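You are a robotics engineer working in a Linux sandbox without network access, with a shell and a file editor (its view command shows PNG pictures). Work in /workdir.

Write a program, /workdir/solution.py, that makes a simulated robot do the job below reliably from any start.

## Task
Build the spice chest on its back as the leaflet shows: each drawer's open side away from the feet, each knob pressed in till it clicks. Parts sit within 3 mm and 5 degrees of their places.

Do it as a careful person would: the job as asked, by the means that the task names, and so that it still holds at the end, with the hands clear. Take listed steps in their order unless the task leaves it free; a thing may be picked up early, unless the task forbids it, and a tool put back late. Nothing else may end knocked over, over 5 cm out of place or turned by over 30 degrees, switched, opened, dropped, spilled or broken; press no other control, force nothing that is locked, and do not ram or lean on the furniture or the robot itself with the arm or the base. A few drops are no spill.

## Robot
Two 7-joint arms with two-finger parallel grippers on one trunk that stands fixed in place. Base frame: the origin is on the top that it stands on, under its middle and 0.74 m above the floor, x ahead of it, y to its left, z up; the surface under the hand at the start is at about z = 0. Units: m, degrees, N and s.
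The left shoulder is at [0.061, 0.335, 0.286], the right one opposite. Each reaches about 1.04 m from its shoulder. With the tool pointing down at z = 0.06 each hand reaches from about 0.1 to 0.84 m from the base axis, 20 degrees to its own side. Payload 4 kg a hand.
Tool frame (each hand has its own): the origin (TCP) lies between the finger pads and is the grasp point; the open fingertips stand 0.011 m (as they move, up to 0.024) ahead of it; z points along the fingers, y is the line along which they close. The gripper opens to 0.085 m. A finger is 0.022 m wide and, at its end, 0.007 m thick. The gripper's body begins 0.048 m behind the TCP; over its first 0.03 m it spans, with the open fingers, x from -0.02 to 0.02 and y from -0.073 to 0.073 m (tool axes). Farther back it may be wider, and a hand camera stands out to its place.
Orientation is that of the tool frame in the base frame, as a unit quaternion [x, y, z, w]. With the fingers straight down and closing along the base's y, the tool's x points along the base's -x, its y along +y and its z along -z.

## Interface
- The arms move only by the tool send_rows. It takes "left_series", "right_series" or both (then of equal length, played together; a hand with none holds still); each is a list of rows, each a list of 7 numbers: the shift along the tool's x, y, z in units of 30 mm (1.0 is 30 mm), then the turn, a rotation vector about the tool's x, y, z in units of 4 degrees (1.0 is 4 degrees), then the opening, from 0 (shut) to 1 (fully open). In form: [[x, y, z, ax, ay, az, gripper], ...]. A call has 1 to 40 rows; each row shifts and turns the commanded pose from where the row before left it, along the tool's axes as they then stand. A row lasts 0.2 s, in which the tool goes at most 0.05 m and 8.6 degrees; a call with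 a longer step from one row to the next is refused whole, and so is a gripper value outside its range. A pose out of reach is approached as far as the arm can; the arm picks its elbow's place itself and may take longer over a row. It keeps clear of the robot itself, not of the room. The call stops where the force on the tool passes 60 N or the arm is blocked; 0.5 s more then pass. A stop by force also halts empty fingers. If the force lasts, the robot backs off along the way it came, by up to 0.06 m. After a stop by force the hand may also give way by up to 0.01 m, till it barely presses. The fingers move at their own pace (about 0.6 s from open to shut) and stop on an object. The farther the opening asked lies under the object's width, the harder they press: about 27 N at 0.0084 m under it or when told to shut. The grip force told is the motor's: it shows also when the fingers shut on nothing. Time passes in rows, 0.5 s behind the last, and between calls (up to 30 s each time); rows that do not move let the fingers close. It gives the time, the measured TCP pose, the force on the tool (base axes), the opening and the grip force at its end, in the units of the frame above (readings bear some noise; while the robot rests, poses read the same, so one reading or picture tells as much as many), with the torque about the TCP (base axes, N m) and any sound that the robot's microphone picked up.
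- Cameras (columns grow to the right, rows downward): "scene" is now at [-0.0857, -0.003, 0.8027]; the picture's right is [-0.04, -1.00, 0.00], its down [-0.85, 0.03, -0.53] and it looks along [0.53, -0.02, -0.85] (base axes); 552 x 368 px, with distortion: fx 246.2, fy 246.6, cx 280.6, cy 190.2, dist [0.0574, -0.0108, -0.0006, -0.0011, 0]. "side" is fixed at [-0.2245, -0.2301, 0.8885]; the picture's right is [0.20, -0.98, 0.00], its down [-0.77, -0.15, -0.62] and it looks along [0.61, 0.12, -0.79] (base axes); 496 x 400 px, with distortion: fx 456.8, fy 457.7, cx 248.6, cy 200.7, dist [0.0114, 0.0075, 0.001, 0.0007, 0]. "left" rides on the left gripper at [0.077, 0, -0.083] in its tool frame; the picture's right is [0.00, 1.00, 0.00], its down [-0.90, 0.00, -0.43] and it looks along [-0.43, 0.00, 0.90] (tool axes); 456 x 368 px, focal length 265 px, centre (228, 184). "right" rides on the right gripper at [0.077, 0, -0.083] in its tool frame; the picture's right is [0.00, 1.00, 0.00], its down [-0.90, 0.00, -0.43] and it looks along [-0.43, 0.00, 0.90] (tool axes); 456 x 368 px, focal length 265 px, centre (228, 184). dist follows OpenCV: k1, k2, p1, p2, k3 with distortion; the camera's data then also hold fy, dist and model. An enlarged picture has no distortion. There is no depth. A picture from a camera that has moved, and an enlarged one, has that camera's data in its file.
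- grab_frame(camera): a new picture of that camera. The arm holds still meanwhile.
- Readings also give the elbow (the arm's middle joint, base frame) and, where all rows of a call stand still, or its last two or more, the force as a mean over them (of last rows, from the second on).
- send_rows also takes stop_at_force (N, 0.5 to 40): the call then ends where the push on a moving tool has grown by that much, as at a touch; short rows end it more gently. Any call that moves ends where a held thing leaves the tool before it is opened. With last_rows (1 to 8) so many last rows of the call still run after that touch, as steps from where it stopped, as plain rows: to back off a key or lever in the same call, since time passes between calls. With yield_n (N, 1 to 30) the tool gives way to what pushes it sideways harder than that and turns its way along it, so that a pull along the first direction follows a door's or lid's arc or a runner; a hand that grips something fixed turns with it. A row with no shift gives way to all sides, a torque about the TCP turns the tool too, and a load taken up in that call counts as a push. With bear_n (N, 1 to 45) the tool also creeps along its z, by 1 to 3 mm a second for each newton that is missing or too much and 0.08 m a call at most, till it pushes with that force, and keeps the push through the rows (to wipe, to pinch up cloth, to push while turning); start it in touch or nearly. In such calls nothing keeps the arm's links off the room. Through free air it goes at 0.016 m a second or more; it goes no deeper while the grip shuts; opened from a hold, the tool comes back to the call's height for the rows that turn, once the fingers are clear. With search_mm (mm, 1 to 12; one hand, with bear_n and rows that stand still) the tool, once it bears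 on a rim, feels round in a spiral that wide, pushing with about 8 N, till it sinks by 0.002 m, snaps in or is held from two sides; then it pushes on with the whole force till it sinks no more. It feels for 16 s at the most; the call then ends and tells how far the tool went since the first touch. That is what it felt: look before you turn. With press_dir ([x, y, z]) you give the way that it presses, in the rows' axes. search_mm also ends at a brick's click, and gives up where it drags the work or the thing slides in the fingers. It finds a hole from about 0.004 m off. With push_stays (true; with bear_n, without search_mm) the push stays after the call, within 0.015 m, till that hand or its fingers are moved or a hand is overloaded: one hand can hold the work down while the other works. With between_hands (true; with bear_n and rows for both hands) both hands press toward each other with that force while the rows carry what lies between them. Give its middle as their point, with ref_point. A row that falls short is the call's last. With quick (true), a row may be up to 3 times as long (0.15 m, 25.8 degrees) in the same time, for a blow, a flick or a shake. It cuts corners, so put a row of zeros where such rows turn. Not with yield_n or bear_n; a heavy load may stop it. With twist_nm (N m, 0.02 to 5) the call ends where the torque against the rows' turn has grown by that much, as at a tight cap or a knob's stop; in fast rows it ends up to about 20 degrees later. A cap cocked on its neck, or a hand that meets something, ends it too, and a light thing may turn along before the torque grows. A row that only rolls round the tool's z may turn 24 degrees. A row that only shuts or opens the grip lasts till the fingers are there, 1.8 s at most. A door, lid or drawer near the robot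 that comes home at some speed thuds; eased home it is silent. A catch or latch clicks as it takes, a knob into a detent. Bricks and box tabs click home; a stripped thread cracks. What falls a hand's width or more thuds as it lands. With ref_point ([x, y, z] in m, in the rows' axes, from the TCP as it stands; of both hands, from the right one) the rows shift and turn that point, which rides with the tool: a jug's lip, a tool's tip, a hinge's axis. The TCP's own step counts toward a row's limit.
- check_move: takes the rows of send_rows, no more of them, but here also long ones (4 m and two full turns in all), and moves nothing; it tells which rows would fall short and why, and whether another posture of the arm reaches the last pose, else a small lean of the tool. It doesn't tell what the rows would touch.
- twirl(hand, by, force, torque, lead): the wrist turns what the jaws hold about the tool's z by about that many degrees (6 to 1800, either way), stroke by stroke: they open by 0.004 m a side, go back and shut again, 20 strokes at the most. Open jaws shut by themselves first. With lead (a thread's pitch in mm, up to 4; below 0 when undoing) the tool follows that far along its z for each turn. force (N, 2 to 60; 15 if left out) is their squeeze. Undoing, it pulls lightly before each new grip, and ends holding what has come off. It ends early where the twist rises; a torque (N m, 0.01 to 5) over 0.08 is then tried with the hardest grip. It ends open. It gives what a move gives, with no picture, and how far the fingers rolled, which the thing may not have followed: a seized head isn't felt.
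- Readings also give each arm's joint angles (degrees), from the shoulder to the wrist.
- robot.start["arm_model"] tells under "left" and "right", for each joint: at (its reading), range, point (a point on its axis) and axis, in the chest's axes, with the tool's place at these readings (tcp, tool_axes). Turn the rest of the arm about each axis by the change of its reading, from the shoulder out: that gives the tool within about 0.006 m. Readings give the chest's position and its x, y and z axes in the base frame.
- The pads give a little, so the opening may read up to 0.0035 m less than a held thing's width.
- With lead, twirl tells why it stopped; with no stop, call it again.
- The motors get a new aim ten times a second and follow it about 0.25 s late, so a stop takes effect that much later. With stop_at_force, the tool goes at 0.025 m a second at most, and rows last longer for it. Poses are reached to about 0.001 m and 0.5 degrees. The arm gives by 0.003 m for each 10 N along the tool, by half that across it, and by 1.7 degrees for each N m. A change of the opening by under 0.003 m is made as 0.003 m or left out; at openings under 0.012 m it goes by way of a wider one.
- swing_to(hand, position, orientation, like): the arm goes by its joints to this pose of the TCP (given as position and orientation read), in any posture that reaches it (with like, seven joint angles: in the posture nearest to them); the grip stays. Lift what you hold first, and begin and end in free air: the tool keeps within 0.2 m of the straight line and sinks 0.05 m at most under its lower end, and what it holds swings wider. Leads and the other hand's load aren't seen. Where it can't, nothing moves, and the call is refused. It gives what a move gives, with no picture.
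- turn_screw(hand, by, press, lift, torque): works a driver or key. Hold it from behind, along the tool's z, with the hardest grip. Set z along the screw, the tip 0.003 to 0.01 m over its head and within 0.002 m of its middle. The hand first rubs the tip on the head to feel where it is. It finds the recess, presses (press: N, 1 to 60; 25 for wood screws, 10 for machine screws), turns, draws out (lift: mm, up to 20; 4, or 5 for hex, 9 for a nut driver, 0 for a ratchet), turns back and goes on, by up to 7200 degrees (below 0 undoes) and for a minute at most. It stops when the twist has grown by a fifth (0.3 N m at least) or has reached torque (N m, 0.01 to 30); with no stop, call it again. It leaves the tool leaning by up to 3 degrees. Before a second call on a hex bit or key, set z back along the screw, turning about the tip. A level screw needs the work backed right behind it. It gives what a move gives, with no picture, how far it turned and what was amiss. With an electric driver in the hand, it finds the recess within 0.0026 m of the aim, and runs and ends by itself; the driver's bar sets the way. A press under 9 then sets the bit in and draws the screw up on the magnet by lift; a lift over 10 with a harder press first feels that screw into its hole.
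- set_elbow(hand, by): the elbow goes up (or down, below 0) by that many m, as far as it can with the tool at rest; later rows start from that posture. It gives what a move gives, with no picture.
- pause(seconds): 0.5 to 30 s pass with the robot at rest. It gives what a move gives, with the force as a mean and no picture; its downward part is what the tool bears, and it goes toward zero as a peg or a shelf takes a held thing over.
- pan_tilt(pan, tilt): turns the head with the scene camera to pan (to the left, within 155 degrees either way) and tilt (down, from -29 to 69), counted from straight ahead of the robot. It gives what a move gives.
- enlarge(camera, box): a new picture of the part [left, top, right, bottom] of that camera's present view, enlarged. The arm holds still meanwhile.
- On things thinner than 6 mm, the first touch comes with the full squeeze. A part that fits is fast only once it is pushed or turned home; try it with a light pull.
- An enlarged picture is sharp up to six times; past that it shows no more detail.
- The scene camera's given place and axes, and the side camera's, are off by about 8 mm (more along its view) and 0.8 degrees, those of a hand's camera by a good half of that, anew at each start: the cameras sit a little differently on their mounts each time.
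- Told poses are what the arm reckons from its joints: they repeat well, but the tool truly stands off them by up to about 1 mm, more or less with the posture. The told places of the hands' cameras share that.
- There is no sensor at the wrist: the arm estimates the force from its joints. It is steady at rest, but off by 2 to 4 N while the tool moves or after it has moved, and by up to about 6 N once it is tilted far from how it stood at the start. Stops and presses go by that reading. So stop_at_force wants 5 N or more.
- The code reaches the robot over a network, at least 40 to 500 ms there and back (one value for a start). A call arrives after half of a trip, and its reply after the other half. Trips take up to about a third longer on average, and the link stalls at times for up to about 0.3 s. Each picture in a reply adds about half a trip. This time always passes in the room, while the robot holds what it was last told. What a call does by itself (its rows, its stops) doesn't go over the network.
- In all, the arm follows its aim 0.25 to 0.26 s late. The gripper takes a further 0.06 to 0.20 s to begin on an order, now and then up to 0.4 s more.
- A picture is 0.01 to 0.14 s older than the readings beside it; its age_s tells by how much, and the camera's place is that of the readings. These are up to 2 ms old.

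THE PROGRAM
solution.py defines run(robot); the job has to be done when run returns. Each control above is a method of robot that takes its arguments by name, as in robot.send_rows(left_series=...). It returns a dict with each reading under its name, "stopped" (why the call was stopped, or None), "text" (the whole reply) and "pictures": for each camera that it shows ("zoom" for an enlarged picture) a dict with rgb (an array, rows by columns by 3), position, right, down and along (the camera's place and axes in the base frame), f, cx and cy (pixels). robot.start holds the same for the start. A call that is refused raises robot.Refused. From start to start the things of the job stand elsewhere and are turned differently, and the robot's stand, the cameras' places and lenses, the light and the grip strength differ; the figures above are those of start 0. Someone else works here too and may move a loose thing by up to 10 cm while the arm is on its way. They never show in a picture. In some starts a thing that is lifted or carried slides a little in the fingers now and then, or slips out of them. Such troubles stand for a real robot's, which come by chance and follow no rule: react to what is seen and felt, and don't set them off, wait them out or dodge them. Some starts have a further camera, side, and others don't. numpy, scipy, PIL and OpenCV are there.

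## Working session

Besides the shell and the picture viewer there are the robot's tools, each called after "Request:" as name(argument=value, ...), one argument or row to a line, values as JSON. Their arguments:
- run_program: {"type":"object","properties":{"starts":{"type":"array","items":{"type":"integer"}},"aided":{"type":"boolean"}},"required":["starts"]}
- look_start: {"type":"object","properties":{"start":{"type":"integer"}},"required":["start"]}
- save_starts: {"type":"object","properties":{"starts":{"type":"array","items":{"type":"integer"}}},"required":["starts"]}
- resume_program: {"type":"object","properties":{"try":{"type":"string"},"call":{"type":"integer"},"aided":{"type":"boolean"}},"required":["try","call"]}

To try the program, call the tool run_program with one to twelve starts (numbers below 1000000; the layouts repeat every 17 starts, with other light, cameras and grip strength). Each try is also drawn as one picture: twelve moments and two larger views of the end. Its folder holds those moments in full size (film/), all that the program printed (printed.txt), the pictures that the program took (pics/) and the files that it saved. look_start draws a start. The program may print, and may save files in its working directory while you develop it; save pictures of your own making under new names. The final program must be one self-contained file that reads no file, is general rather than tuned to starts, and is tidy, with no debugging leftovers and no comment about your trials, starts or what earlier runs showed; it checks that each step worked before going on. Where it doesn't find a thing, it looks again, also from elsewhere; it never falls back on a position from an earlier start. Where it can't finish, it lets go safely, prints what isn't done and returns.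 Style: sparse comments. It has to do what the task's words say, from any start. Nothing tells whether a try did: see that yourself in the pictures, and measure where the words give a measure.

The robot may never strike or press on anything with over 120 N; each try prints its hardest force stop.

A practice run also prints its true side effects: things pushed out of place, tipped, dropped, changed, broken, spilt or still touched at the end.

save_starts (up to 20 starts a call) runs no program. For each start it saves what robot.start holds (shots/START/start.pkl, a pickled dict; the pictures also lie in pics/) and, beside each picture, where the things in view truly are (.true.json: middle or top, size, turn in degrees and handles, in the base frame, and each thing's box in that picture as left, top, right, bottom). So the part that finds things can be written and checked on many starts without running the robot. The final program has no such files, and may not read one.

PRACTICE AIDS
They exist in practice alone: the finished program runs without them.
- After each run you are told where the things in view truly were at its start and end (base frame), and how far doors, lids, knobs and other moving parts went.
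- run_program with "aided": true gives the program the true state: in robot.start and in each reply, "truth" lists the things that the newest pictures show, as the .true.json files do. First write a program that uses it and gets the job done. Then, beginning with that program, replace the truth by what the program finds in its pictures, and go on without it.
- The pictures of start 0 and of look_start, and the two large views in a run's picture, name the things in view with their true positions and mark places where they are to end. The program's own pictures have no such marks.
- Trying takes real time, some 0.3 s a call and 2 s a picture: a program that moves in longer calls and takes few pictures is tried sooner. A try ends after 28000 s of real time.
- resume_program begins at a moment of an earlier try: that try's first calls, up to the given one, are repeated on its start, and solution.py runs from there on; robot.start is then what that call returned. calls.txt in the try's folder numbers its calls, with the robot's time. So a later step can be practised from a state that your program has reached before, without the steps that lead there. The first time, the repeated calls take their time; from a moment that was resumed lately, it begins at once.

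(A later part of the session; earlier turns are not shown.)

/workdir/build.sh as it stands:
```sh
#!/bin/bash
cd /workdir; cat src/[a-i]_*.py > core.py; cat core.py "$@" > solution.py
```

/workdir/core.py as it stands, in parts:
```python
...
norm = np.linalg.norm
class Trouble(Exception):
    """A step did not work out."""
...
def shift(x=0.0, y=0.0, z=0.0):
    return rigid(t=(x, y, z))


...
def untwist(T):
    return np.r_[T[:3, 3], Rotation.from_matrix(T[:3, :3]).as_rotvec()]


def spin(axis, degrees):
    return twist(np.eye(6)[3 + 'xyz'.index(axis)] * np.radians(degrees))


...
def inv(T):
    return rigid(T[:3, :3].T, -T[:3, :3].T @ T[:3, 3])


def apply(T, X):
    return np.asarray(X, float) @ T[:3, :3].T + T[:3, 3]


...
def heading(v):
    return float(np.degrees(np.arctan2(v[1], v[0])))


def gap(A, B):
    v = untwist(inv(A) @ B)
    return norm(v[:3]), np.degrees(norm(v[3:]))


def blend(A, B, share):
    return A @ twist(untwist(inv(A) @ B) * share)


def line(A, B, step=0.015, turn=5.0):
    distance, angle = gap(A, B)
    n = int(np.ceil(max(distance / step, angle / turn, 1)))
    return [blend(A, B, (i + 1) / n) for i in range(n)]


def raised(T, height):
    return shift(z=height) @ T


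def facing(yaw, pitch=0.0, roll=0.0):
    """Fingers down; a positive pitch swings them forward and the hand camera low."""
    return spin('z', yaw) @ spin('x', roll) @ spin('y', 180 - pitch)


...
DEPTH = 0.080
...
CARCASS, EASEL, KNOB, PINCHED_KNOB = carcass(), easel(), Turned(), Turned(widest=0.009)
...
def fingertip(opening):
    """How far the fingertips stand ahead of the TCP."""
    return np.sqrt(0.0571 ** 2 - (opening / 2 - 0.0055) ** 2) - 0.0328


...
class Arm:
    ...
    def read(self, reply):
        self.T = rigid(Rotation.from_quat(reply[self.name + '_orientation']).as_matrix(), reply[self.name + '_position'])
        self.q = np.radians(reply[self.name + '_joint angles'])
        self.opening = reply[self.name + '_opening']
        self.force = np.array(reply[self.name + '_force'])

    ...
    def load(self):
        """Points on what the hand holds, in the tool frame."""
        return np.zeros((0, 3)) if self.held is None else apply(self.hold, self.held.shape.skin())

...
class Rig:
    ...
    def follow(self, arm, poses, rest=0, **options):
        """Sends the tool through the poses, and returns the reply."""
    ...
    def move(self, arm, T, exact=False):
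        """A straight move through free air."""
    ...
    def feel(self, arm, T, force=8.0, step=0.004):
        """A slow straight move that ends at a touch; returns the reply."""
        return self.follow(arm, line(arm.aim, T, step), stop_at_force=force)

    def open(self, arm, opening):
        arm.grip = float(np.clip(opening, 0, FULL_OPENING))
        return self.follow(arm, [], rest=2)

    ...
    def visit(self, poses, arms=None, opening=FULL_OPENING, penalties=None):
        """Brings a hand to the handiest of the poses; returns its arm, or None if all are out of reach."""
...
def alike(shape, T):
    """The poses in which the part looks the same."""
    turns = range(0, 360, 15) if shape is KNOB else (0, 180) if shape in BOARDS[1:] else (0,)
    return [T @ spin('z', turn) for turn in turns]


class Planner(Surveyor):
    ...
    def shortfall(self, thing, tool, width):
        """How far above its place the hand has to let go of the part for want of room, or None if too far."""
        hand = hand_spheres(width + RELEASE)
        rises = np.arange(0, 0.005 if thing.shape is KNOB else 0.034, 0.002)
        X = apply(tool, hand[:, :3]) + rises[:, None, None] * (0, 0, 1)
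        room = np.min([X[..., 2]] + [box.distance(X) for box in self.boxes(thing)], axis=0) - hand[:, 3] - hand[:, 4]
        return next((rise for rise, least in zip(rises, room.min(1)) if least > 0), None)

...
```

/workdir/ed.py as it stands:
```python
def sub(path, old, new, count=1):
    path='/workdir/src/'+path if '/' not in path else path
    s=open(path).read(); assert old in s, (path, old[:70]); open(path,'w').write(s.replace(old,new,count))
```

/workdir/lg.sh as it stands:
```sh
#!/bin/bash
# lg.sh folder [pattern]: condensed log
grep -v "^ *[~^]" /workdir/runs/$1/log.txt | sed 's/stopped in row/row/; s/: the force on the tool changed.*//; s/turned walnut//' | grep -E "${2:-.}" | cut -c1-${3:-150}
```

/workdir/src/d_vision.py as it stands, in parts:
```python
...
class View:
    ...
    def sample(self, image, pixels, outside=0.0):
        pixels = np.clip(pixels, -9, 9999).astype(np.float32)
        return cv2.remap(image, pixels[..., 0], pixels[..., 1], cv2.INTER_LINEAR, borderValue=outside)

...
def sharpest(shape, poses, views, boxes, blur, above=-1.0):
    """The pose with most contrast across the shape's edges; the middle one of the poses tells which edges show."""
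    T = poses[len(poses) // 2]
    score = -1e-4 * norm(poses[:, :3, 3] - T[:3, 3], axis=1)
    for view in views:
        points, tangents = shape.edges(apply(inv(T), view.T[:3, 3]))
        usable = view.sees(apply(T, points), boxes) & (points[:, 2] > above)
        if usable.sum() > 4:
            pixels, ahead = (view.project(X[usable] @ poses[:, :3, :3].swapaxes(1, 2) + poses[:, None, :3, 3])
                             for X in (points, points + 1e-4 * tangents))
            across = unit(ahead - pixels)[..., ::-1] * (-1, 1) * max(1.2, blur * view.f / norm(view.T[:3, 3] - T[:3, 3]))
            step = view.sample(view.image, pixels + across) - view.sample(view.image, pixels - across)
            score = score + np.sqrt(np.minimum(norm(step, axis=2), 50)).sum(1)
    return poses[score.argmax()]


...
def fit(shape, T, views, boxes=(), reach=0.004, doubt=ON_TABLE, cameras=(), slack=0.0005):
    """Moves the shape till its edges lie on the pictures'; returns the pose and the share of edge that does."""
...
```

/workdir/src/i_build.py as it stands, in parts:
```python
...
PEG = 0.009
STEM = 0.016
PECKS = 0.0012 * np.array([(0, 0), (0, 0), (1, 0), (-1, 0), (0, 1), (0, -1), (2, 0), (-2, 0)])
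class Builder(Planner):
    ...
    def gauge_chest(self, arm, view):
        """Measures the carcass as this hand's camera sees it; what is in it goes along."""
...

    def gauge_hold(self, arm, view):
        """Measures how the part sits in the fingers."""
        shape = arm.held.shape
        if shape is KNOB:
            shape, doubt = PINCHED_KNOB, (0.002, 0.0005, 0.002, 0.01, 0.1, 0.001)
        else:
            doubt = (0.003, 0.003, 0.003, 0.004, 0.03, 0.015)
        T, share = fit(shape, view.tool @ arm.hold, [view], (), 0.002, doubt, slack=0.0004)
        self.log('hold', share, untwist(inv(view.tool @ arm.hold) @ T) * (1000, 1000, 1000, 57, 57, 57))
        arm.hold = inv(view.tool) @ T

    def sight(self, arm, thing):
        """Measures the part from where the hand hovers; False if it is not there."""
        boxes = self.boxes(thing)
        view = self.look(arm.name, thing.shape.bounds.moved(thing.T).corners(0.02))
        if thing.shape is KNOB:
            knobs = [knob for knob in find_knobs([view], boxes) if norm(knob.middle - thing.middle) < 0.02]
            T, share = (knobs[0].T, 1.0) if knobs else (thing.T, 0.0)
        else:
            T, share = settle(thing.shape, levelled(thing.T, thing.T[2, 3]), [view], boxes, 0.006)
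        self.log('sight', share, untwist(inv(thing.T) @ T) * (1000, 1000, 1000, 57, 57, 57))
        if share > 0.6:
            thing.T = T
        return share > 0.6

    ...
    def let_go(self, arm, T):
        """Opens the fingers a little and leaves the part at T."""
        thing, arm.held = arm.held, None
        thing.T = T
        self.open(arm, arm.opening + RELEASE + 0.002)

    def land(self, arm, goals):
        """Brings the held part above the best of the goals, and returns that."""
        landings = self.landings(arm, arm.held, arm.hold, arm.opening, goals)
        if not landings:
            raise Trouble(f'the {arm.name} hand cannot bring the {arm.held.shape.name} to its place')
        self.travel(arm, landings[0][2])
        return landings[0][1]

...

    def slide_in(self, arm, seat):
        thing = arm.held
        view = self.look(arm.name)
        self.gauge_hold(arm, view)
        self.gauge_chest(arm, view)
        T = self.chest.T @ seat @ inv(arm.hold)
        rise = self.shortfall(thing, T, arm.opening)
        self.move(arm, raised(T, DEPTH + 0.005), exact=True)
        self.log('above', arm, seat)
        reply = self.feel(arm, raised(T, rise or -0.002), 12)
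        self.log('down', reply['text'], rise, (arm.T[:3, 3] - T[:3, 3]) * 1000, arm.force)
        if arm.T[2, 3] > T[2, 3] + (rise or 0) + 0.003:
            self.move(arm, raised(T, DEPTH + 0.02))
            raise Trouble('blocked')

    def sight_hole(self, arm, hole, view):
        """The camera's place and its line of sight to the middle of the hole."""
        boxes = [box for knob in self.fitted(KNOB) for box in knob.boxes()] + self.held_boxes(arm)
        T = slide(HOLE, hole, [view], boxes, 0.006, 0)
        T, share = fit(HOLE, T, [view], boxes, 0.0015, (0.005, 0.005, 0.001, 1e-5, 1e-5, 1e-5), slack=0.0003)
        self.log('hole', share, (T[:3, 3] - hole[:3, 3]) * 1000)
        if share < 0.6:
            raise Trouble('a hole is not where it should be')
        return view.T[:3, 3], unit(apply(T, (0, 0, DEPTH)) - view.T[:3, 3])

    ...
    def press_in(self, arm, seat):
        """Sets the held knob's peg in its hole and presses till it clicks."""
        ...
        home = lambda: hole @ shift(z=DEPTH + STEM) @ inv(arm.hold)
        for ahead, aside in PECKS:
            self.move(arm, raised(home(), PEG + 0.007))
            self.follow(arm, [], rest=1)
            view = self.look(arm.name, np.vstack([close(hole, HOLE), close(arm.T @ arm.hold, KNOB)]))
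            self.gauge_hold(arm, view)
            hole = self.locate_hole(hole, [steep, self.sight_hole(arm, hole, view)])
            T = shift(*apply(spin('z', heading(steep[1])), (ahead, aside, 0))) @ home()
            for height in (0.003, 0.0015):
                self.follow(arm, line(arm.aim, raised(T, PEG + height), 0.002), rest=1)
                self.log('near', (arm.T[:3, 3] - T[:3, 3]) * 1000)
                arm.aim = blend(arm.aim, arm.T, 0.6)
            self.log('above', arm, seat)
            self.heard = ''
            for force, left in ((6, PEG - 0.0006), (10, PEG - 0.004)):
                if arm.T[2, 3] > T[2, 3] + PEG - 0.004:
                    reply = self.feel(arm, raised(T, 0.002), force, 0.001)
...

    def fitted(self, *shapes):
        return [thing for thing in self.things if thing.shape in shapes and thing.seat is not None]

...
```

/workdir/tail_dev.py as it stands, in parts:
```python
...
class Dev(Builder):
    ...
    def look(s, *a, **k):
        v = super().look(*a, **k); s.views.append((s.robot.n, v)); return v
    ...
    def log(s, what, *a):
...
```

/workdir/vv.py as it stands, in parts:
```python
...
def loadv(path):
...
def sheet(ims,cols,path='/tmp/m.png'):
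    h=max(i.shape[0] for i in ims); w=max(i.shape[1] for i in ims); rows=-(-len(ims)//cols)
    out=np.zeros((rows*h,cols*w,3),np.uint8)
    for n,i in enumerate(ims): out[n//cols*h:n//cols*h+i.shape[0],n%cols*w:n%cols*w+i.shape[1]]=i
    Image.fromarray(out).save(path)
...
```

```bash
cd /workdir && ls runs | tail -12; ./lg.sh 016_start2 "." 170 | tail -22; for s in 4 9; do ./lg.sh 016_start$s "hold|above" 130 | head -18; done
```

```text
012_start9
013_start7
014_start7
015_start0
015_start2
015_start4
015_start9
016_start0
016_start2
016_start4
016_start9
017_start0
[60 180s] sight 0.8667 [-1.28 -0.53 -0.01 -0.01 -0.    0.08]
[65 189s] grip 0.0079 0.008 [ 0.51  0.19  0.35  0.18 -0.15  0.21]
[71 200s] hold 0.9067 [-0.13  0.47 -0.95 -0.01  0.42  0.18]
[71 200s] chest 0.9633 [206.89 160.79   0.17] 7.7442
[73 202s] above single groove shelf [  1.52   1.12 126.  ] 1.0 0
  call 74 send_rows row 9 (left hand)
[74 206s] down 0.0 [-1.42 -0.16 60.9 ] [-0.7 -1.2  1.7]
Traceback (most recent call last):
  File "solution.py", line 1706, in run
    b.build()
  File "solution.py", line 1630, in build
    self.finish(0)
  File "solution.py", line 1636, in finish
    self.install(shape, seat)
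  File "solution.py", line 1622, in install
    return self.insert(arm, seat)
  File "solution.py", line 1580, in insert
    (self.press_in if thing.shape is KNOB else self.slide_in)(arm, seat)
  File "solution.py", line 1520, in slide_in
    raise Trouble('blocked')
<run_path>.Trouble: blocked
calibration [array([ 0.32,  3.26, -4.23, -0.22,  0.02, -0.42]), array([ 0.36,  1.94,  1.13, -0.26,  0.07, -0.29]), array([ 0.17,  0.69, 10.87,  0.77, -0.85, -0.32])]
[71 189s] hold 0.9178 [ 0.58  0.05 -0.2   0.02 -0.58 -0.06]
[73 191s] above single groove shelf [  1.   -0.6 125. ] 0.0 0
[90 222s] hold 0.9324 [-0.01 -0.12 -0.29 -0.01  0.52 -0.05]
[92 224s] above double groove shelf [  0.   -0.5 125. ] 0.0 1
[107 251s] hold 0.7917 [-1.45  0.24 -0.58  0.06 -0.24  0.23]
[109 253s] above wide divider [  0.6  -0.  122. ] 0.0 1
[126 283s] hold 0.8033 [-0.26  0.15 -0.58  0.03  0.4   0.11]
[128 285s] above narrow divider [ -1.3   0.  126. ] 0.0 0
[75 181s] hold 0.8533 [ 0.7   0.25 -0.53  0.01  0.1   0.16]
[79 185s] above single groove shelf [  1.26  -0.69 126.  ] 0.0 0
[98 216s] hold 0.9067 [ 0.13  0.28 -0.05  0.   -0.02  0.07]
[101 218s] above double groove shelf [ -0.01  -0.45 125.  ] -1.0 0
[119 247s] hold 0.875 [-0.83 -0.16 -0.5  -0.04  0.1  -0.27]
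[121 249s] above wide divider [  0.62   0.63 126.  ] 0.0 0
[140 288s] hold 0.8824 [ 0.64  0.11 -0.09 -0.06  0.05 -0.05]
[144 292s] above narrow divider [ -1.62  -0.09 125.  ] 0.0 0
[167 354s] hold 0.8531 [-0.33 -0.04  0.09  0.05  0.06 -0.14]
[169 355s] above long drawer box [ -0.31  -0.64 125.  ] 0.0 0
[192 404s] hold 0.7453 [ 0.36 -0.15  0.38 -0.01  0.12  0.09]
[194 406s] above deep drawer box [  0.98  -0.36 124.  ] -1.0 0
[235 498s] hold 0.894 [ 0.06  0.46 -0.32  0.09  0.01  0.29]
[237 499s] above deep drawer box [ -0.72  -0.82 126.  ] 0.0 0
[256 531s] hold 0.781 [ 0.1   0.32 -0.26  0.01  0.17 -0.05]
[260 534s] above shallow drawer box [  0.5   -0.17 126.  ] 0.0 0
[278 563s] hold 0.7417 [ 0.24 -0.68 -0.03 -0.05  0.09 -0.02]
[280 565s] above shallow drawer box [  0.79  -0.73 124.  ] -1.0 0
```

View /workdir/runs/017_start0/film.png

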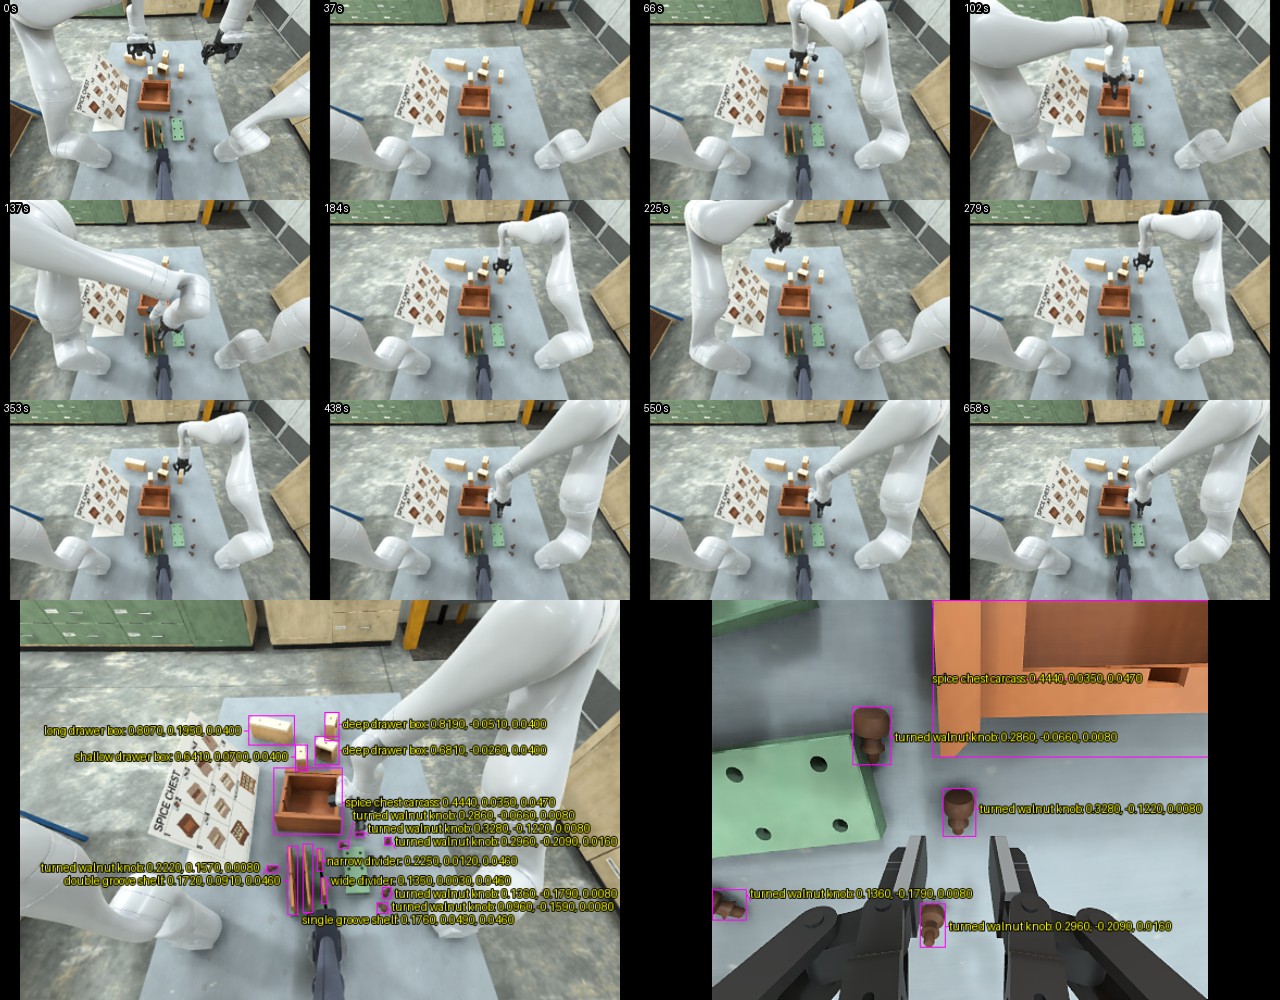

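```bash
cd /workdir && cat > /tmp/a.py <<'E'
from vv import *
ims=[]
for run,tags in (('016_start2',(71,)),('016_start4',(71,126)),('016_start9',(140,167,192))):
    d,cams,views=loadv('runs/'+run)
    for v in views:
        if v.tag in tags: ims.append(v.rgb)
sheet(ims,3)
E
PYTHONPATH=. python /tmp/a.py
```

```text
Traceback (most recent call last):
  File "/tmp/a.py", line 1, in <module>
    from vv import *
  File "/workdir/vv.py", line 1, in <module>
    from core import *
  File "/workdir/core.py", line 5, in <module>
    import cv2
ModuleNotFoundError: No module named 'cv2'
```

View /tmp/m.png

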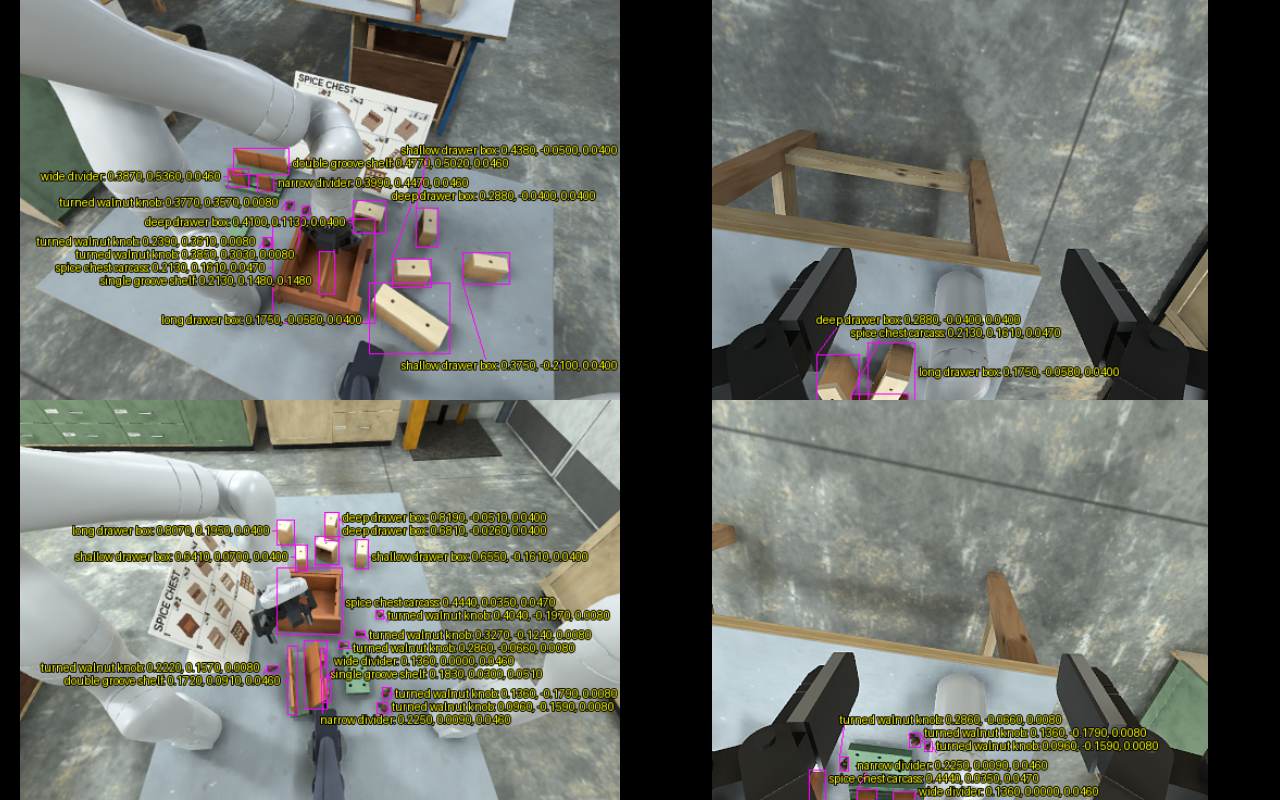

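```bash
cd /workdir && cp /tmp/a.py t_a.py && python t_a.py
```

```text
(no output)
```

View /tmp/m.png

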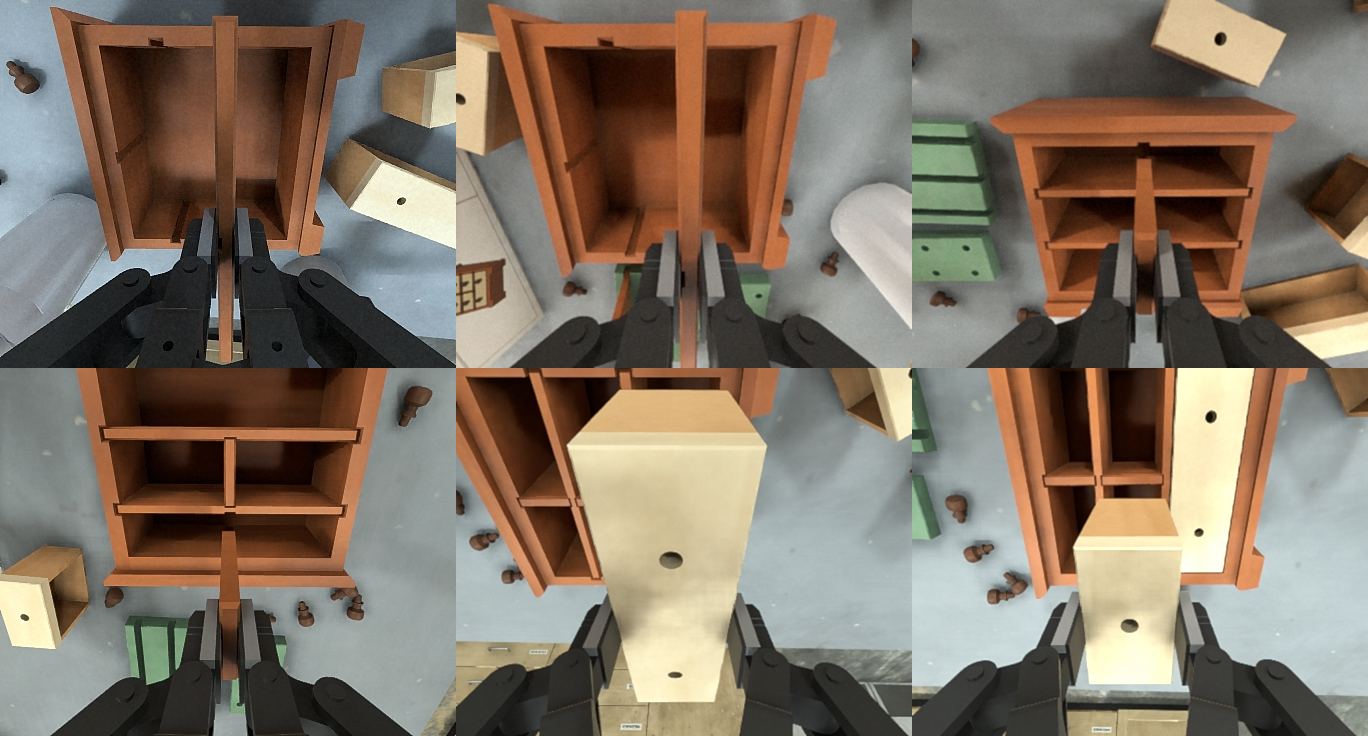

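```bash
cd /workdir && grep -hE "(above|done) (wide|narrow)" runs/01[0-6]*/log.txt | cut -d']' -f2- ; grep -h "snap\|pop" runs/016_start9/log.txt | cut -c1-140 | head -20; python - <<'E'
import json,glob
for t in json.load(open(glob.glob('/workdir/shots/0/pics/*scene.true.json')[0]))['things'][:6]: print({k:t[k] for k in t if k!='box'})
E
```

```text
 above wide divider [ -0.43  -0.36 126.  ] 0.0 0
 done wide divider [-0.43 -0.36 40.  ] 0.0 0
 above narrow divider [ -0.49  -1.4  126.  ] 0.0 0
 done narrow divider [ 0.4 -0.3 40. ] 1.0 0
 above wide divider [ -0.43  -0.36 123.  ] 1.0 1
 done wide divider [-0.43 -0.36 40.  ] 1.0 0
 above narrow divider [ -0.59  -0.41 126.  ] 0.0 0
 done narrow divider [-0.59 -0.41 40.  ] 0.0 0
 above wide divider [ -0.44   0.09 126.  ] 1.0 0
 done wide divider [-0.44  0.09 40.  ] 1.0 0
 above narrow divider [  0.36   1.26 126.  ] 1.0 0
 done narrow divider [ 0.43  0.26 40.  ] 1.0 0
 above wide divider [  0.6  -0.  122. ] 0.0 1
 done wide divider [-0.4 -0.  40. ] 0.0 0
 above narrow divider [ -1.3   0.  126. ] 0.0 0
 above wide divider [  0.62   0.63 126.  ] 0.0 0
 done wide divider [ 0.62  0.63 40.  ] 0.0 0
 above narrow divider [ -1.62  -0.09 125.  ] 0.0 0
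 done narrow divider [-0.68 -1.14 40.  ] 0.0 0
  call 335 send_rows heard: snap
  call 363 send_rows heard: snap
[363 736s] down [ 0.5  -0.36 -1.58] [-1.9  3.4 20.3] snap
  call 412 send_rows heard: snap
[412 819s] down [ 1.33  0.13 -2.07] [-6.   3.2 18.9] snap
  call 443 send_rows heard: snap
[443 866s] down [ 0.22 -1.36 -0.6 ] [-5.1  7.4 31.8] snap
  call 445 send_rows heard: pop
{'name': 'spice chest carcass', 'centre': [0.444, 0.035, 0.047], 'size': [0.208, 0.203, 0.094], 'yaw': 84.0, 'tilt': 0, 'foot_top_z': [0.0, 0.094]}
{'name': 'single groove shelf', 'centre': [0.176, 0.049, 0.046], 'size': [0.173, 0.008, 0.08], 'yaw': 5.0, 'tilt': 0, 'foot_top_z': [0.006, 0.086]}
{'name': 'double groove shelf', 'centre': [0.172, 0.091, 0.046], 'size': [0.173, 0.008, 0.08], 'yaw': 5.0, 'tilt': 0, 'foot_top_z': [0.006, 0.086]}
{'name': 'wide divider', 'centre': [0.135, 0.003, 0.046], 'size': [0.048, 0.008, 0.08], 'yaw': 5.0, 'tilt': 0, 'foot_top_z': [0.006, 0.086]}
{'name': 'narrow divider', 'centre': [0.225, 0.012, 0.046], 'size': [0.04, 0.008, 0.08], 'yaw': 5.0, 'tilt': 0, 'foot_top_z': [0.006, 0.086]}
{'name': 'long drawer box', 'centre': [0.807, 0.195, 0.04], 'size': [0.165, 0.051, 0.08], 'yaw': -110.0, 'tilt': 0, 'foot_top_z': [0.0, 0.08]}
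```

```bash
cd /workdir && python - <<'E'
from ed import sub
s=open('src/i_build.py').read()
a=s.index("    def gauge_hold"); b=s.index("    def sight(self")
s=s[:a]+'''    def gauge_hold(self, arm, view):
        """Measures how the part sits in the fingers, in which it may have slid and turned."""
        shape, centre = arm.held.shape, shift(z=fingertip(arm.opening) - 0.01)
        if shape is KNOB:
            shape, doubt, slides = PINCHED_KNOB, (0.002, 0.0005, 0.002, 0.01, 0.1, 0.001), (0.006, 0.006, 30)
        else:
            doubt, slides = (0.003, 0.003, 0.003, 0.004, 0.03, 0.015), (0.014, 0.014, 20)
        best = fit(shape, view.tool @ arm.hold, [view], (), 0.002, doubt, slack=0.0004)
        slides = itertools.product(*[np.linspace(-span, span, 21) for span in slides])
        poses = view.tool @ centre @ np.array([shift(x, 0, z) @ spin('y', turn) for x, z, turn in slides]) @ inv(centre)
        other = fit(shape, sharpest(shape, poses @ arm.hold, [view], (), 0.0005), [view], (), 0.0015, doubt, slack=0.0004)
        T, share = other if other[1] > best[1] + 0.04 else best
        self.log('hold', share, untwist(inv(view.tool @ arm.hold) @ T) * (1000, 1000, 1000, 57, 57, 57), best[1], other[1])
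        arm.hold = inv(view.tool) @ T
        return share

'''+s[b:]
a=s.index("    def slide_in"); b=s.index("    def sight_hole")
s=s[:a]+'''    def descend(self, arm, T):
        """Comes down to just above T in small steps, each making good the error of the one before."""
        for height in (0.0045, 0.003, 0.0015):
            self.follow(arm, line(arm.aim, raised(T, height), 0.002), rest=1)
            self.log('near', untwist(inv(raised(T, height)) @ arm.T) * (1000, 1000, 1000, 57, 57, 57))
            arm.aim = blend(arm.aim, arm.T, 0.6)

    def slide_in(self, arm, seat):
        """Lowers the held board or drawer into its place, trying a little aside where it catches on the rim."""
        thing = arm.held
        for ahead, aside in PECKS:
            view = self.look(arm.name)
            self.gauge_hold(arm, view)
            self.gauge_chest(arm, view)
            T = self.chest.T @ seat @ shift(0.7 * ahead, 0.7 * aside) @ inv(arm.hold)
            rise = self.shortfall(thing, T, arm.opening)
            self.move(arm, raised(T, DEPTH + 0.009))
            self.descend(arm, raised(T, DEPTH + 0.001))
            self.log('above', arm, seat)
            reply = self.feel(arm, raised(T, DEPTH - 0.008), 6, 0.001)
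            self.log('down', reply['text'], rise, (arm.T[:3, 3] - T[:3, 3]) * 1000, arm.force)
            if arm.T[2, 3] < T[2, 3] + DEPTH - 0.005:
                hold = arm.hold
                if thing.shape.half[0] > 0.08:
                    self.gauge_hold(arm, self.look(arm.name))
                if gap(hold, arm.hold)[1] < 2:
                    for _ in range(2):
                        if arm.T[2, 3] > T[2, 3] + (rise or 0) + 0.002:
                            reply = self.feel(arm, raised(T, rise or -0.002), 10)
                            self.log('down', reply['text'], rise, (arm.T[:3, 3] - T[:3, 3]) * 1000, arm.force)
                    if arm.T[2, 3] < T[2, 3] + (rise or 0) + 0.003:
                        return
            self.move(arm, raised(arm.T, T[2, 3] + DEPTH + 0.03 - arm.T[2, 3]))
            self.follow(arm, [], rest=1)
        raise Trouble(f'the {thing.shape.name} does not go in')

'''+s[b:]
a=s.index("            for height in (0.003, 0.0015):"); b=s.index("    def fitted")
s=s[:a]+'''            self.descend(arm, raised(T, PEG))
            self.log('above', arm, seat)
            self.heard = ''
            for force, left in ((6, PEG - 0.0006), (10, PEG - 0.004)):
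                if arm.T[2, 3] > T[2, 3] + PEG - 0.004:
                    reply = self.feel(arm, raised(T, 0.002), force, 0.001)
                    self.log('down', reply['text'], (arm.T[:3, 3] - T[:3, 3]) * 1000, arm.force)
                if arm.T[2, 3] > T[2, 3] + left:
                    break
            else:
                if not self.clicked():
                    reply = self.feel(arm, raised(T, -0.006), 18, 0.001)
                    self.log('down', reply['text'], (arm.T[:3, 3] - T[:3, 3]) * 1000, arm.force, self.heard)
                return inv(self.chest.T) @ hole @ shift(z=DEPTH + STEM)
        raise Trouble('a knob does not find its hole')

    def clicked(self):
        return self.heard.rfind('snap') > self.heard.rfind('pop')

    def thumb(self, knob):
        """Presses a knob that stands in its hole home with the shut fingertips."""
        top = apply(self.chest.T @ knob.seat, (0, 0, 0.007))
        poses = [shift(*top) @ facing(yaw) @ shift(z=-fingertip(0) - 0.02) for yaw in range(0, 360, 30)]
        arm = self.visit(poses, opening=0.0)
        if arm is None:
            raise Trouble('no hand can press a knob')
        T = shift(*top) @ facing(heading(-arm.T[:3, 0])) @ shift(z=-fingertip(0))
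        for force in (25, 32, 40):
            if not self.clicked():
                self.move(arm, raised(T, 0.008), exact=True)
                reply = self.feel(arm, raised(T, -0.016), force, 0.001)
                self.log('thumb', (arm.T[:3, 3] - T[:3, 3]) * 1000, arm.force, self.heard)
        self.move(arm, raised(T, 0.04))

    def insert(self, arm, seat):
        thing = arm.held
        seat = inv(self.chest.T) @ self.land(arm, alike(thing.shape, self.chest.T @ seat))
        self.follow(arm, [], rest=1)
        if thing.shape is KNOB:
            seat = self.press_in(arm, seat)
        else:
            self.slide_in(arm, seat)
        self.let_go(arm, self.chest.T @ seat)
        thing.seat = seat
        self.move(arm, raised(arm.T, 0.06))
        if thing.shape is KNOB and not self.clicked():
            self.thumb(thing)
        self.log('done', arm, seat)

'''+s[b:]
open('src/i_build.py','w').write(s)
sub('d_vision.py',"""            step = view.sample(view.image, pixels + across) - view.sample(view.image, pixels - across)
            score = score + np.sqrt(np.minimum(norm(step, axis=2), 50)).sum(1)""","""            left, right = (view.sample(view.image, np.clip(pixels + side, 0, view.size - 1)) for side in (across, -across))
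            score = score + np.sqrt(np.minimum(norm(left - right, axis=2), 50)).sum(1)""")
E
./build.sh tail_dev.py; python -c "import core"
```

```text
(no output)
```

Request:
run_program(
  starts=[1,3,5,6],
  aided=true,
)

```text
start 1: the program ran to its end; ended at 1287 s after 540 calls; force stops 0; side effects: none; picture: runs/018_start1/film.png
truly, at the start (base frame, m): spice chest carcass middle [0.47, -0.004, 0.047], turned 0.0 degrees; single groove shelf middle [0.182, 0.079, 0.046], turned -15.0 degrees; double groove shelf middle [0.193, 0.12, 0.046], turned -15.0 degrees; wide divider middle [0.128, 0.05, 0.046], turned -15.0 degrees; narrow divider middle [0.215, 0.027, 0.046], turned -15.0 degrees; long drawer box middle [0.696, -0.022, 0.04], turned -59.0 degrees; deep drawer box middle [0.851, -0.115, 0.04], turned 149.0 degrees; deep drawer box middle [0.726, -0.234, 0.04], turned -102.0 degrees; shallow drawer box middle [0.431, -0.217, 0.04], turned -96.0 degrees; shallow drawer box middle [0.884, 0.048, 0.04], turned -76.0 degrees; turned walnut knob middle [0.335, 0.092, 0.008], turned -139.0 degrees; turned walnut knob middle [0.362, -0.19, 0.008], turned -152.0 degrees; turned walnut knob middle [0.108, -0.088, 0.008], turned -152.0 degrees; turned walnut knob middle [0.305, -0.065, 0.009], turned 157.0 degrees; turned walnut knob middle [0.32, -0.153, 0.008], turned 38.0 degrees; turned walnut knob middle [0.273, -0.216, 0.008], turned -130.0 degrees
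truly, at the end (base frame, m): spice chest carcass middle [0.471, -0.005, 0.047], turned 0.0 degrees; single groove shelf middle [0.472, -0.019, 0.046], turned 0.0 degrees; double groove shelf middle [0.471, 0.033, 0.046], turned 0.0 degrees; wide divider middle [0.472, 0.007, 0.046], turned -90.0 degrees; narrow divider middle [0.471, 0.056, 0.046], turned -89.0 degrees; long drawer box middle [0.471, -0.049, 0.046], turned 0.0 degrees; deep drawer box middle [0.515, 0.008, 0.046], turned 0.0 degrees; deep drawer box middle [0.429, 0.007, 0.046], turned 0.0 degrees; shallow drawer box middle [0.428, 0.056, 0.046], turned 0.0 degrees; shallow drawer box middle [0.515, 0.055, 0.046], turned 0.0 degrees; turned walnut knob middle [0.428, -0.049, 0.093], turned -24.0 degrees; turned walnut knob middle [0.515, 0.008, 0.093], turned -1.0 degrees; turned walnut knob middle [0.515, 0.055, 0.093], turned 89.0 degrees; turned walnut knob middle [0.515, -0.049, 0.093], turned 59.0 degrees; turned walnut knob middle [0.429, 0.007, 0.093], turned 31.0 degrees; turned walnut knob middle [0.428, 0.056, 0.093], turned -31.0 degrees
clock 1287.0 calls 540 pictures 75

start 3: the program ran to its end; ended at 330 s after 125 calls; force stops 0; side effects: none; picture: runs/018_start3/film.png
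truly, at the start (base frame, m): spice chest carcass middle [0.274, 0.23, 0.047], turned -81.0 degrees; single groove shelf middle [0.399, 0.493, 0.046], turned -88.0 degrees; double groove shelf middle [0.441, 0.495, 0.046], turned -88.0 degrees; wide divider middle [0.355, 0.537, 0.046], turned -88.0 degrees; narrow divider middle [0.359, 0.447, 0.046], turned -88.0 degrees; long drawer box middle [0.17, -0.063, 0.04], turned 67.0 degrees; deep drawer box middle [0.47, 0.196, 0.04], turned -33.0 degrees; deep drawer box middle [0.288, -0.186, 0.04], turned 142.0 degrees; shallow drawer box middle [0.366, -0.01, 0.04], turned -45.0 degrees; shallow drawer box middle [0.473, -0.078, 0.04], turned 26.0 degrees; turned walnut knob middle [0.133, 0.541, 0.008], turned 136.0 degrees; turned walnut knob middle [0.184, 0.597, 0.008], turned -83.0 degrees; turned walnut knob middle [0.205, 0.392, 0.008], turned 132.0 degrees; turned walnut knob middle [0.306, 0.627, 0.008], turned 25.0 degrees; turned walnut knob middle [0.457, 0.368, 0.008], turned -27.0 degrees; turned walnut knob middle [0.126, 0.238, 0.008], turned -109.0 degrees
truly, at the end (base frame, m): spice chest carcass middle [0.274, 0.23, 0.047], turned -81.0 degrees; single groove shelf middle [0.293, 0.261, 0.091], turned -83.0 degrees; double groove shelf middle [0.441, 0.495, 0.046], turned -88.0 degrees; wide divider middle [0.355, 0.537, 0.046], turned -88.0 degrees; narrow divider middle [0.359, 0.447, 0.046], turned -88.0 degrees; long drawer box middle [0.17, -0.063, 0.04], turned 67.0 degrees; deep drawer box middle [0.47, 0.196, 0.04], turned -33.0 degrees; deep drawer box middle [0.288, -0.186, 0.04], turned 142.0 degrees; shallow drawer box middle [0.366, -0.01, 0.04], turned -45.0 degrees;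 shallow drawer box middle [0.473, -0.078, 0.04], turned 26.0 degrees; turned walnut knob middle [0.133, 0.541, 0.008], turned 136.0 degrees; turned walnut knob middle [0.184, 0.597, 0.008], turned -83.0 degrees; turned walnut knob middle [0.205, 0.392, 0.008], turned 132.0 degrees; turned walnut knob middle [0.306, 0.627, 0.008], turned 25.0 degrees; turned walnut knob middle [0.457, 0.368, 0.008], turned -27.0 degrees; turned walnut knob middle [0.126, 0.238, 0.008], turned -109.0 degrees
^^^^^^^^^^^^^^^^^^^^^^^^^^^^^^^^^^^^^^^^^^^^^^^^^
  File "solution.py", line 1198, in hunt
    raise Trouble(f'{what} is not to be found')
<run_path>.Trouble: a single groove shelf is not to be found

clock 329.4 calls 125 pictures 41

start 5: the program ran to its end; ended at 393 s after 183 calls; force stops 0; side effects: sc shelf2 is still touched; picture: runs/018_start5/film.png
truly, at the start (base frame, m): spice chest carcass middle [0.275, 0.141, 0.047], turned 178.0 degrees; single groove shelf middle [0.393, 0.458, 0.046], turned -104.0 degrees; double groove shelf middle [0.434, 0.448, 0.046], turned -104.0 degrees; wide divider middle [0.363, 0.511, 0.046], turned -104.0 degrees; narrow divider middle [0.342, 0.424, 0.046], turned -104.0 degrees; long drawer box middle [0.116, -0.021, 0.04], turned -96.0 degrees; deep drawer box middle [0.367, -0.04, 0.04], turned 152.0 degrees; deep drawer box middle [0.45, -0.191, 0.04], turned 145.0 degrees; shallow drawer box middle [0.244, -0.17, 0.04], turned -93.0 degrees; shallow drawer box middle [0.428, 0.144, 0.04], turned -111.0 degrees; turned walnut knob middle [0.359, 0.625, 0.008], turned 62.0 degrees; turned walnut knob middle [0.1, 0.162, 0.008], turned 140.0 degrees; turned walnut knob middle [0.456, 0.307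, 0.008], turned 177.0 degrees; turned walnut knob middle [0.135, 0.55, 0.008], turned 62.0 degrees; turned walnut knob middle [0.226, 0.597, 0.008], turned 114.0 degrees; turned walnut knob middle [0.129, 0.576, 0.008], turned -99.0 degrees
truly, at the end (base frame, m): spice chest carcass middle [0.273, 0.141, 0.047], turned 178.0 degrees; single groove shelf middle [0.274, 0.154, 0.046], turned 178.0 degrees; double groove shelf middle [0.247, 0.102, 0.184], turned 178.0 degrees; wide divider middle [0.363, 0.512, 0.046], turned -104.0 degrees; narrow divider middle [0.341, 0.424, 0.046], turned -104.0 degrees; long drawer box middle [0.116, -0.021, 0.04], turned -96.0 degrees; deep drawer box middle [0.367, -0.04, 0.04], turned 152.0 degrees; deep drawer box middle [0.45, -0.191, 0.04], turned 145.0 degrees; shallow drawer box middle [0.244, -0.17, 0.04], turned -93.0 degrees; shallow drawer box middle [0.428, 0.144, 0.04], turned -111.0 degrees; turned walnut knob middle [0.359, 0.625, 0.008], turned 62.0 degrees; turned walnut knob middle [0.456, 0.307, 0.008], turned 177.0 degrees; turned walnut knob middle [0.135, 0.55, 0.008], turned 62.0 degrees; turned walnut knob middle [0.226, 0.597, 0.008], turned 114.0 degrees; turned walnut knob middle [0.129, 0.576, 0.008], turned -99.0 degrees; leaflet middle [0.615, 0.262, 0.133], turned -90.0 degrees
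 seat)
    ~~~~~~~~~~~~~^^^^^^^^^^^
  File "solution.py", line 1545, in slide_in
    raise Trouble(f'the {thing.shape.name} does not go in')
<run_path>.Trouble: the double groove shelf does not go in

clock 392.5 calls 183 pictures 41

start 6: the program ran to its end; ended at 492 s after 252 calls; force stops 0; side effects: sc divider1 is still touched; picture: runs/018_start6/film.png
truly, at the start (base frame, m): spice chest carcass middle [0.315, -0.019, 0.047], turned 9.0 degrees; single groove shelf middle [0.27, 0.228, 0.046], turned -87.0 degrees; double groove shelf middle [0.312, 0.23, 0.046], turned -87.0 degrees; wide divider middle [0.226, 0.271, 0.046], turned -87.0 degrees; narrow divider middle [0.23, 0.181, 0.046], turned -87.0 degrees; long drawer box middle [0.101, -0.001, 0.04], turned 86.0 degrees; deep drawer box middle [0.285, -0.277, 0.04], turned 51.0 degrees; deep drawer box middle [0.132, -0.158, 0.04], turned -125.0 degrees; shallow drawer box middle [-0.066, -0.137, 0.04], turned 62.0 degrees; shallow drawer box middle [0.468, -0.301, 0.04], turned 8.0 degrees; turned walnut knob middle [0.423, 0.186, 0.008], turned -84.0 degrees; turned walnut knob middle [0.093, 0.203, 0.008], turned -7.0 degrees; turned walnut knob middle [0.135, 0.339, 0.008], turned 38.0 degrees; turned walnut knob middle [0.385, 0.324, 0.008], turned 71.0 degrees; turned walnut knob middle [0.078, 0.144, 0.008], turned -73.0 degrees; turned walnut knob middle [0.368, 0.194, 0.008], turned -147.0 degrees
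truly, at the end (base frame, m): spice chest carcass middle [0.314, -0.022, 0.047], turned 9.0 degrees; single groove shelf middle [0.316, -0.036, 0.046], turned 9.0 degrees; double groove shelf middle [0.3, 0.022, 0.068], turned -11.0 degrees; wide divider middle [0.312, -0.009, 0.154], turned 99.0 degrees; narrow divider middle [0.23, 0.181, 0.046], turned -88.0 degrees; long drawer box middle [0.101, -0.001, 0.04], turned 86.0 degrees; deep drawer box middle [0.285, -0.277, 0.04], turned 51.0 degrees; deep drawer box middle [0.132, -0.158, 0.04], turned -125.0 degrees; shallow drawer box middle [-0.066, -0.137, 0.04], turned 62.0 degrees; shallow drawer box middle [0.468, -0.301, 0.04], turned 8.0 degrees; turned walnut knob middle [0.423, 0.186, 0.008], turned -84.0 degrees; turned walnut knob middle [0.093, 0.203, 0.008], turned -7.0 degrees; turned walnut knob middle [0.135, 0.339, 0.008], turned 38.0 degrees; turned walnut knob middle [0.385, 0.324, 0.008], turned 71.0 degrees; turned walnut knob middle [0.078, 0.144, 0.008], turned -73.0 degrees; turned walnut knob middle [0.368, 0.194, 0.008], turned -147.0 degrees
in(arm, seat)
    ~~~~~~~~~~~~~^^^^^^^^^^^
  File "solution.py", line 1545, in slide_in
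    raise Trouble(f'the {thing.shape.name} does not go in')
<run_path>.Trouble: the wide divider does not go in

clock 491.7 calls 252 pictures 44
```

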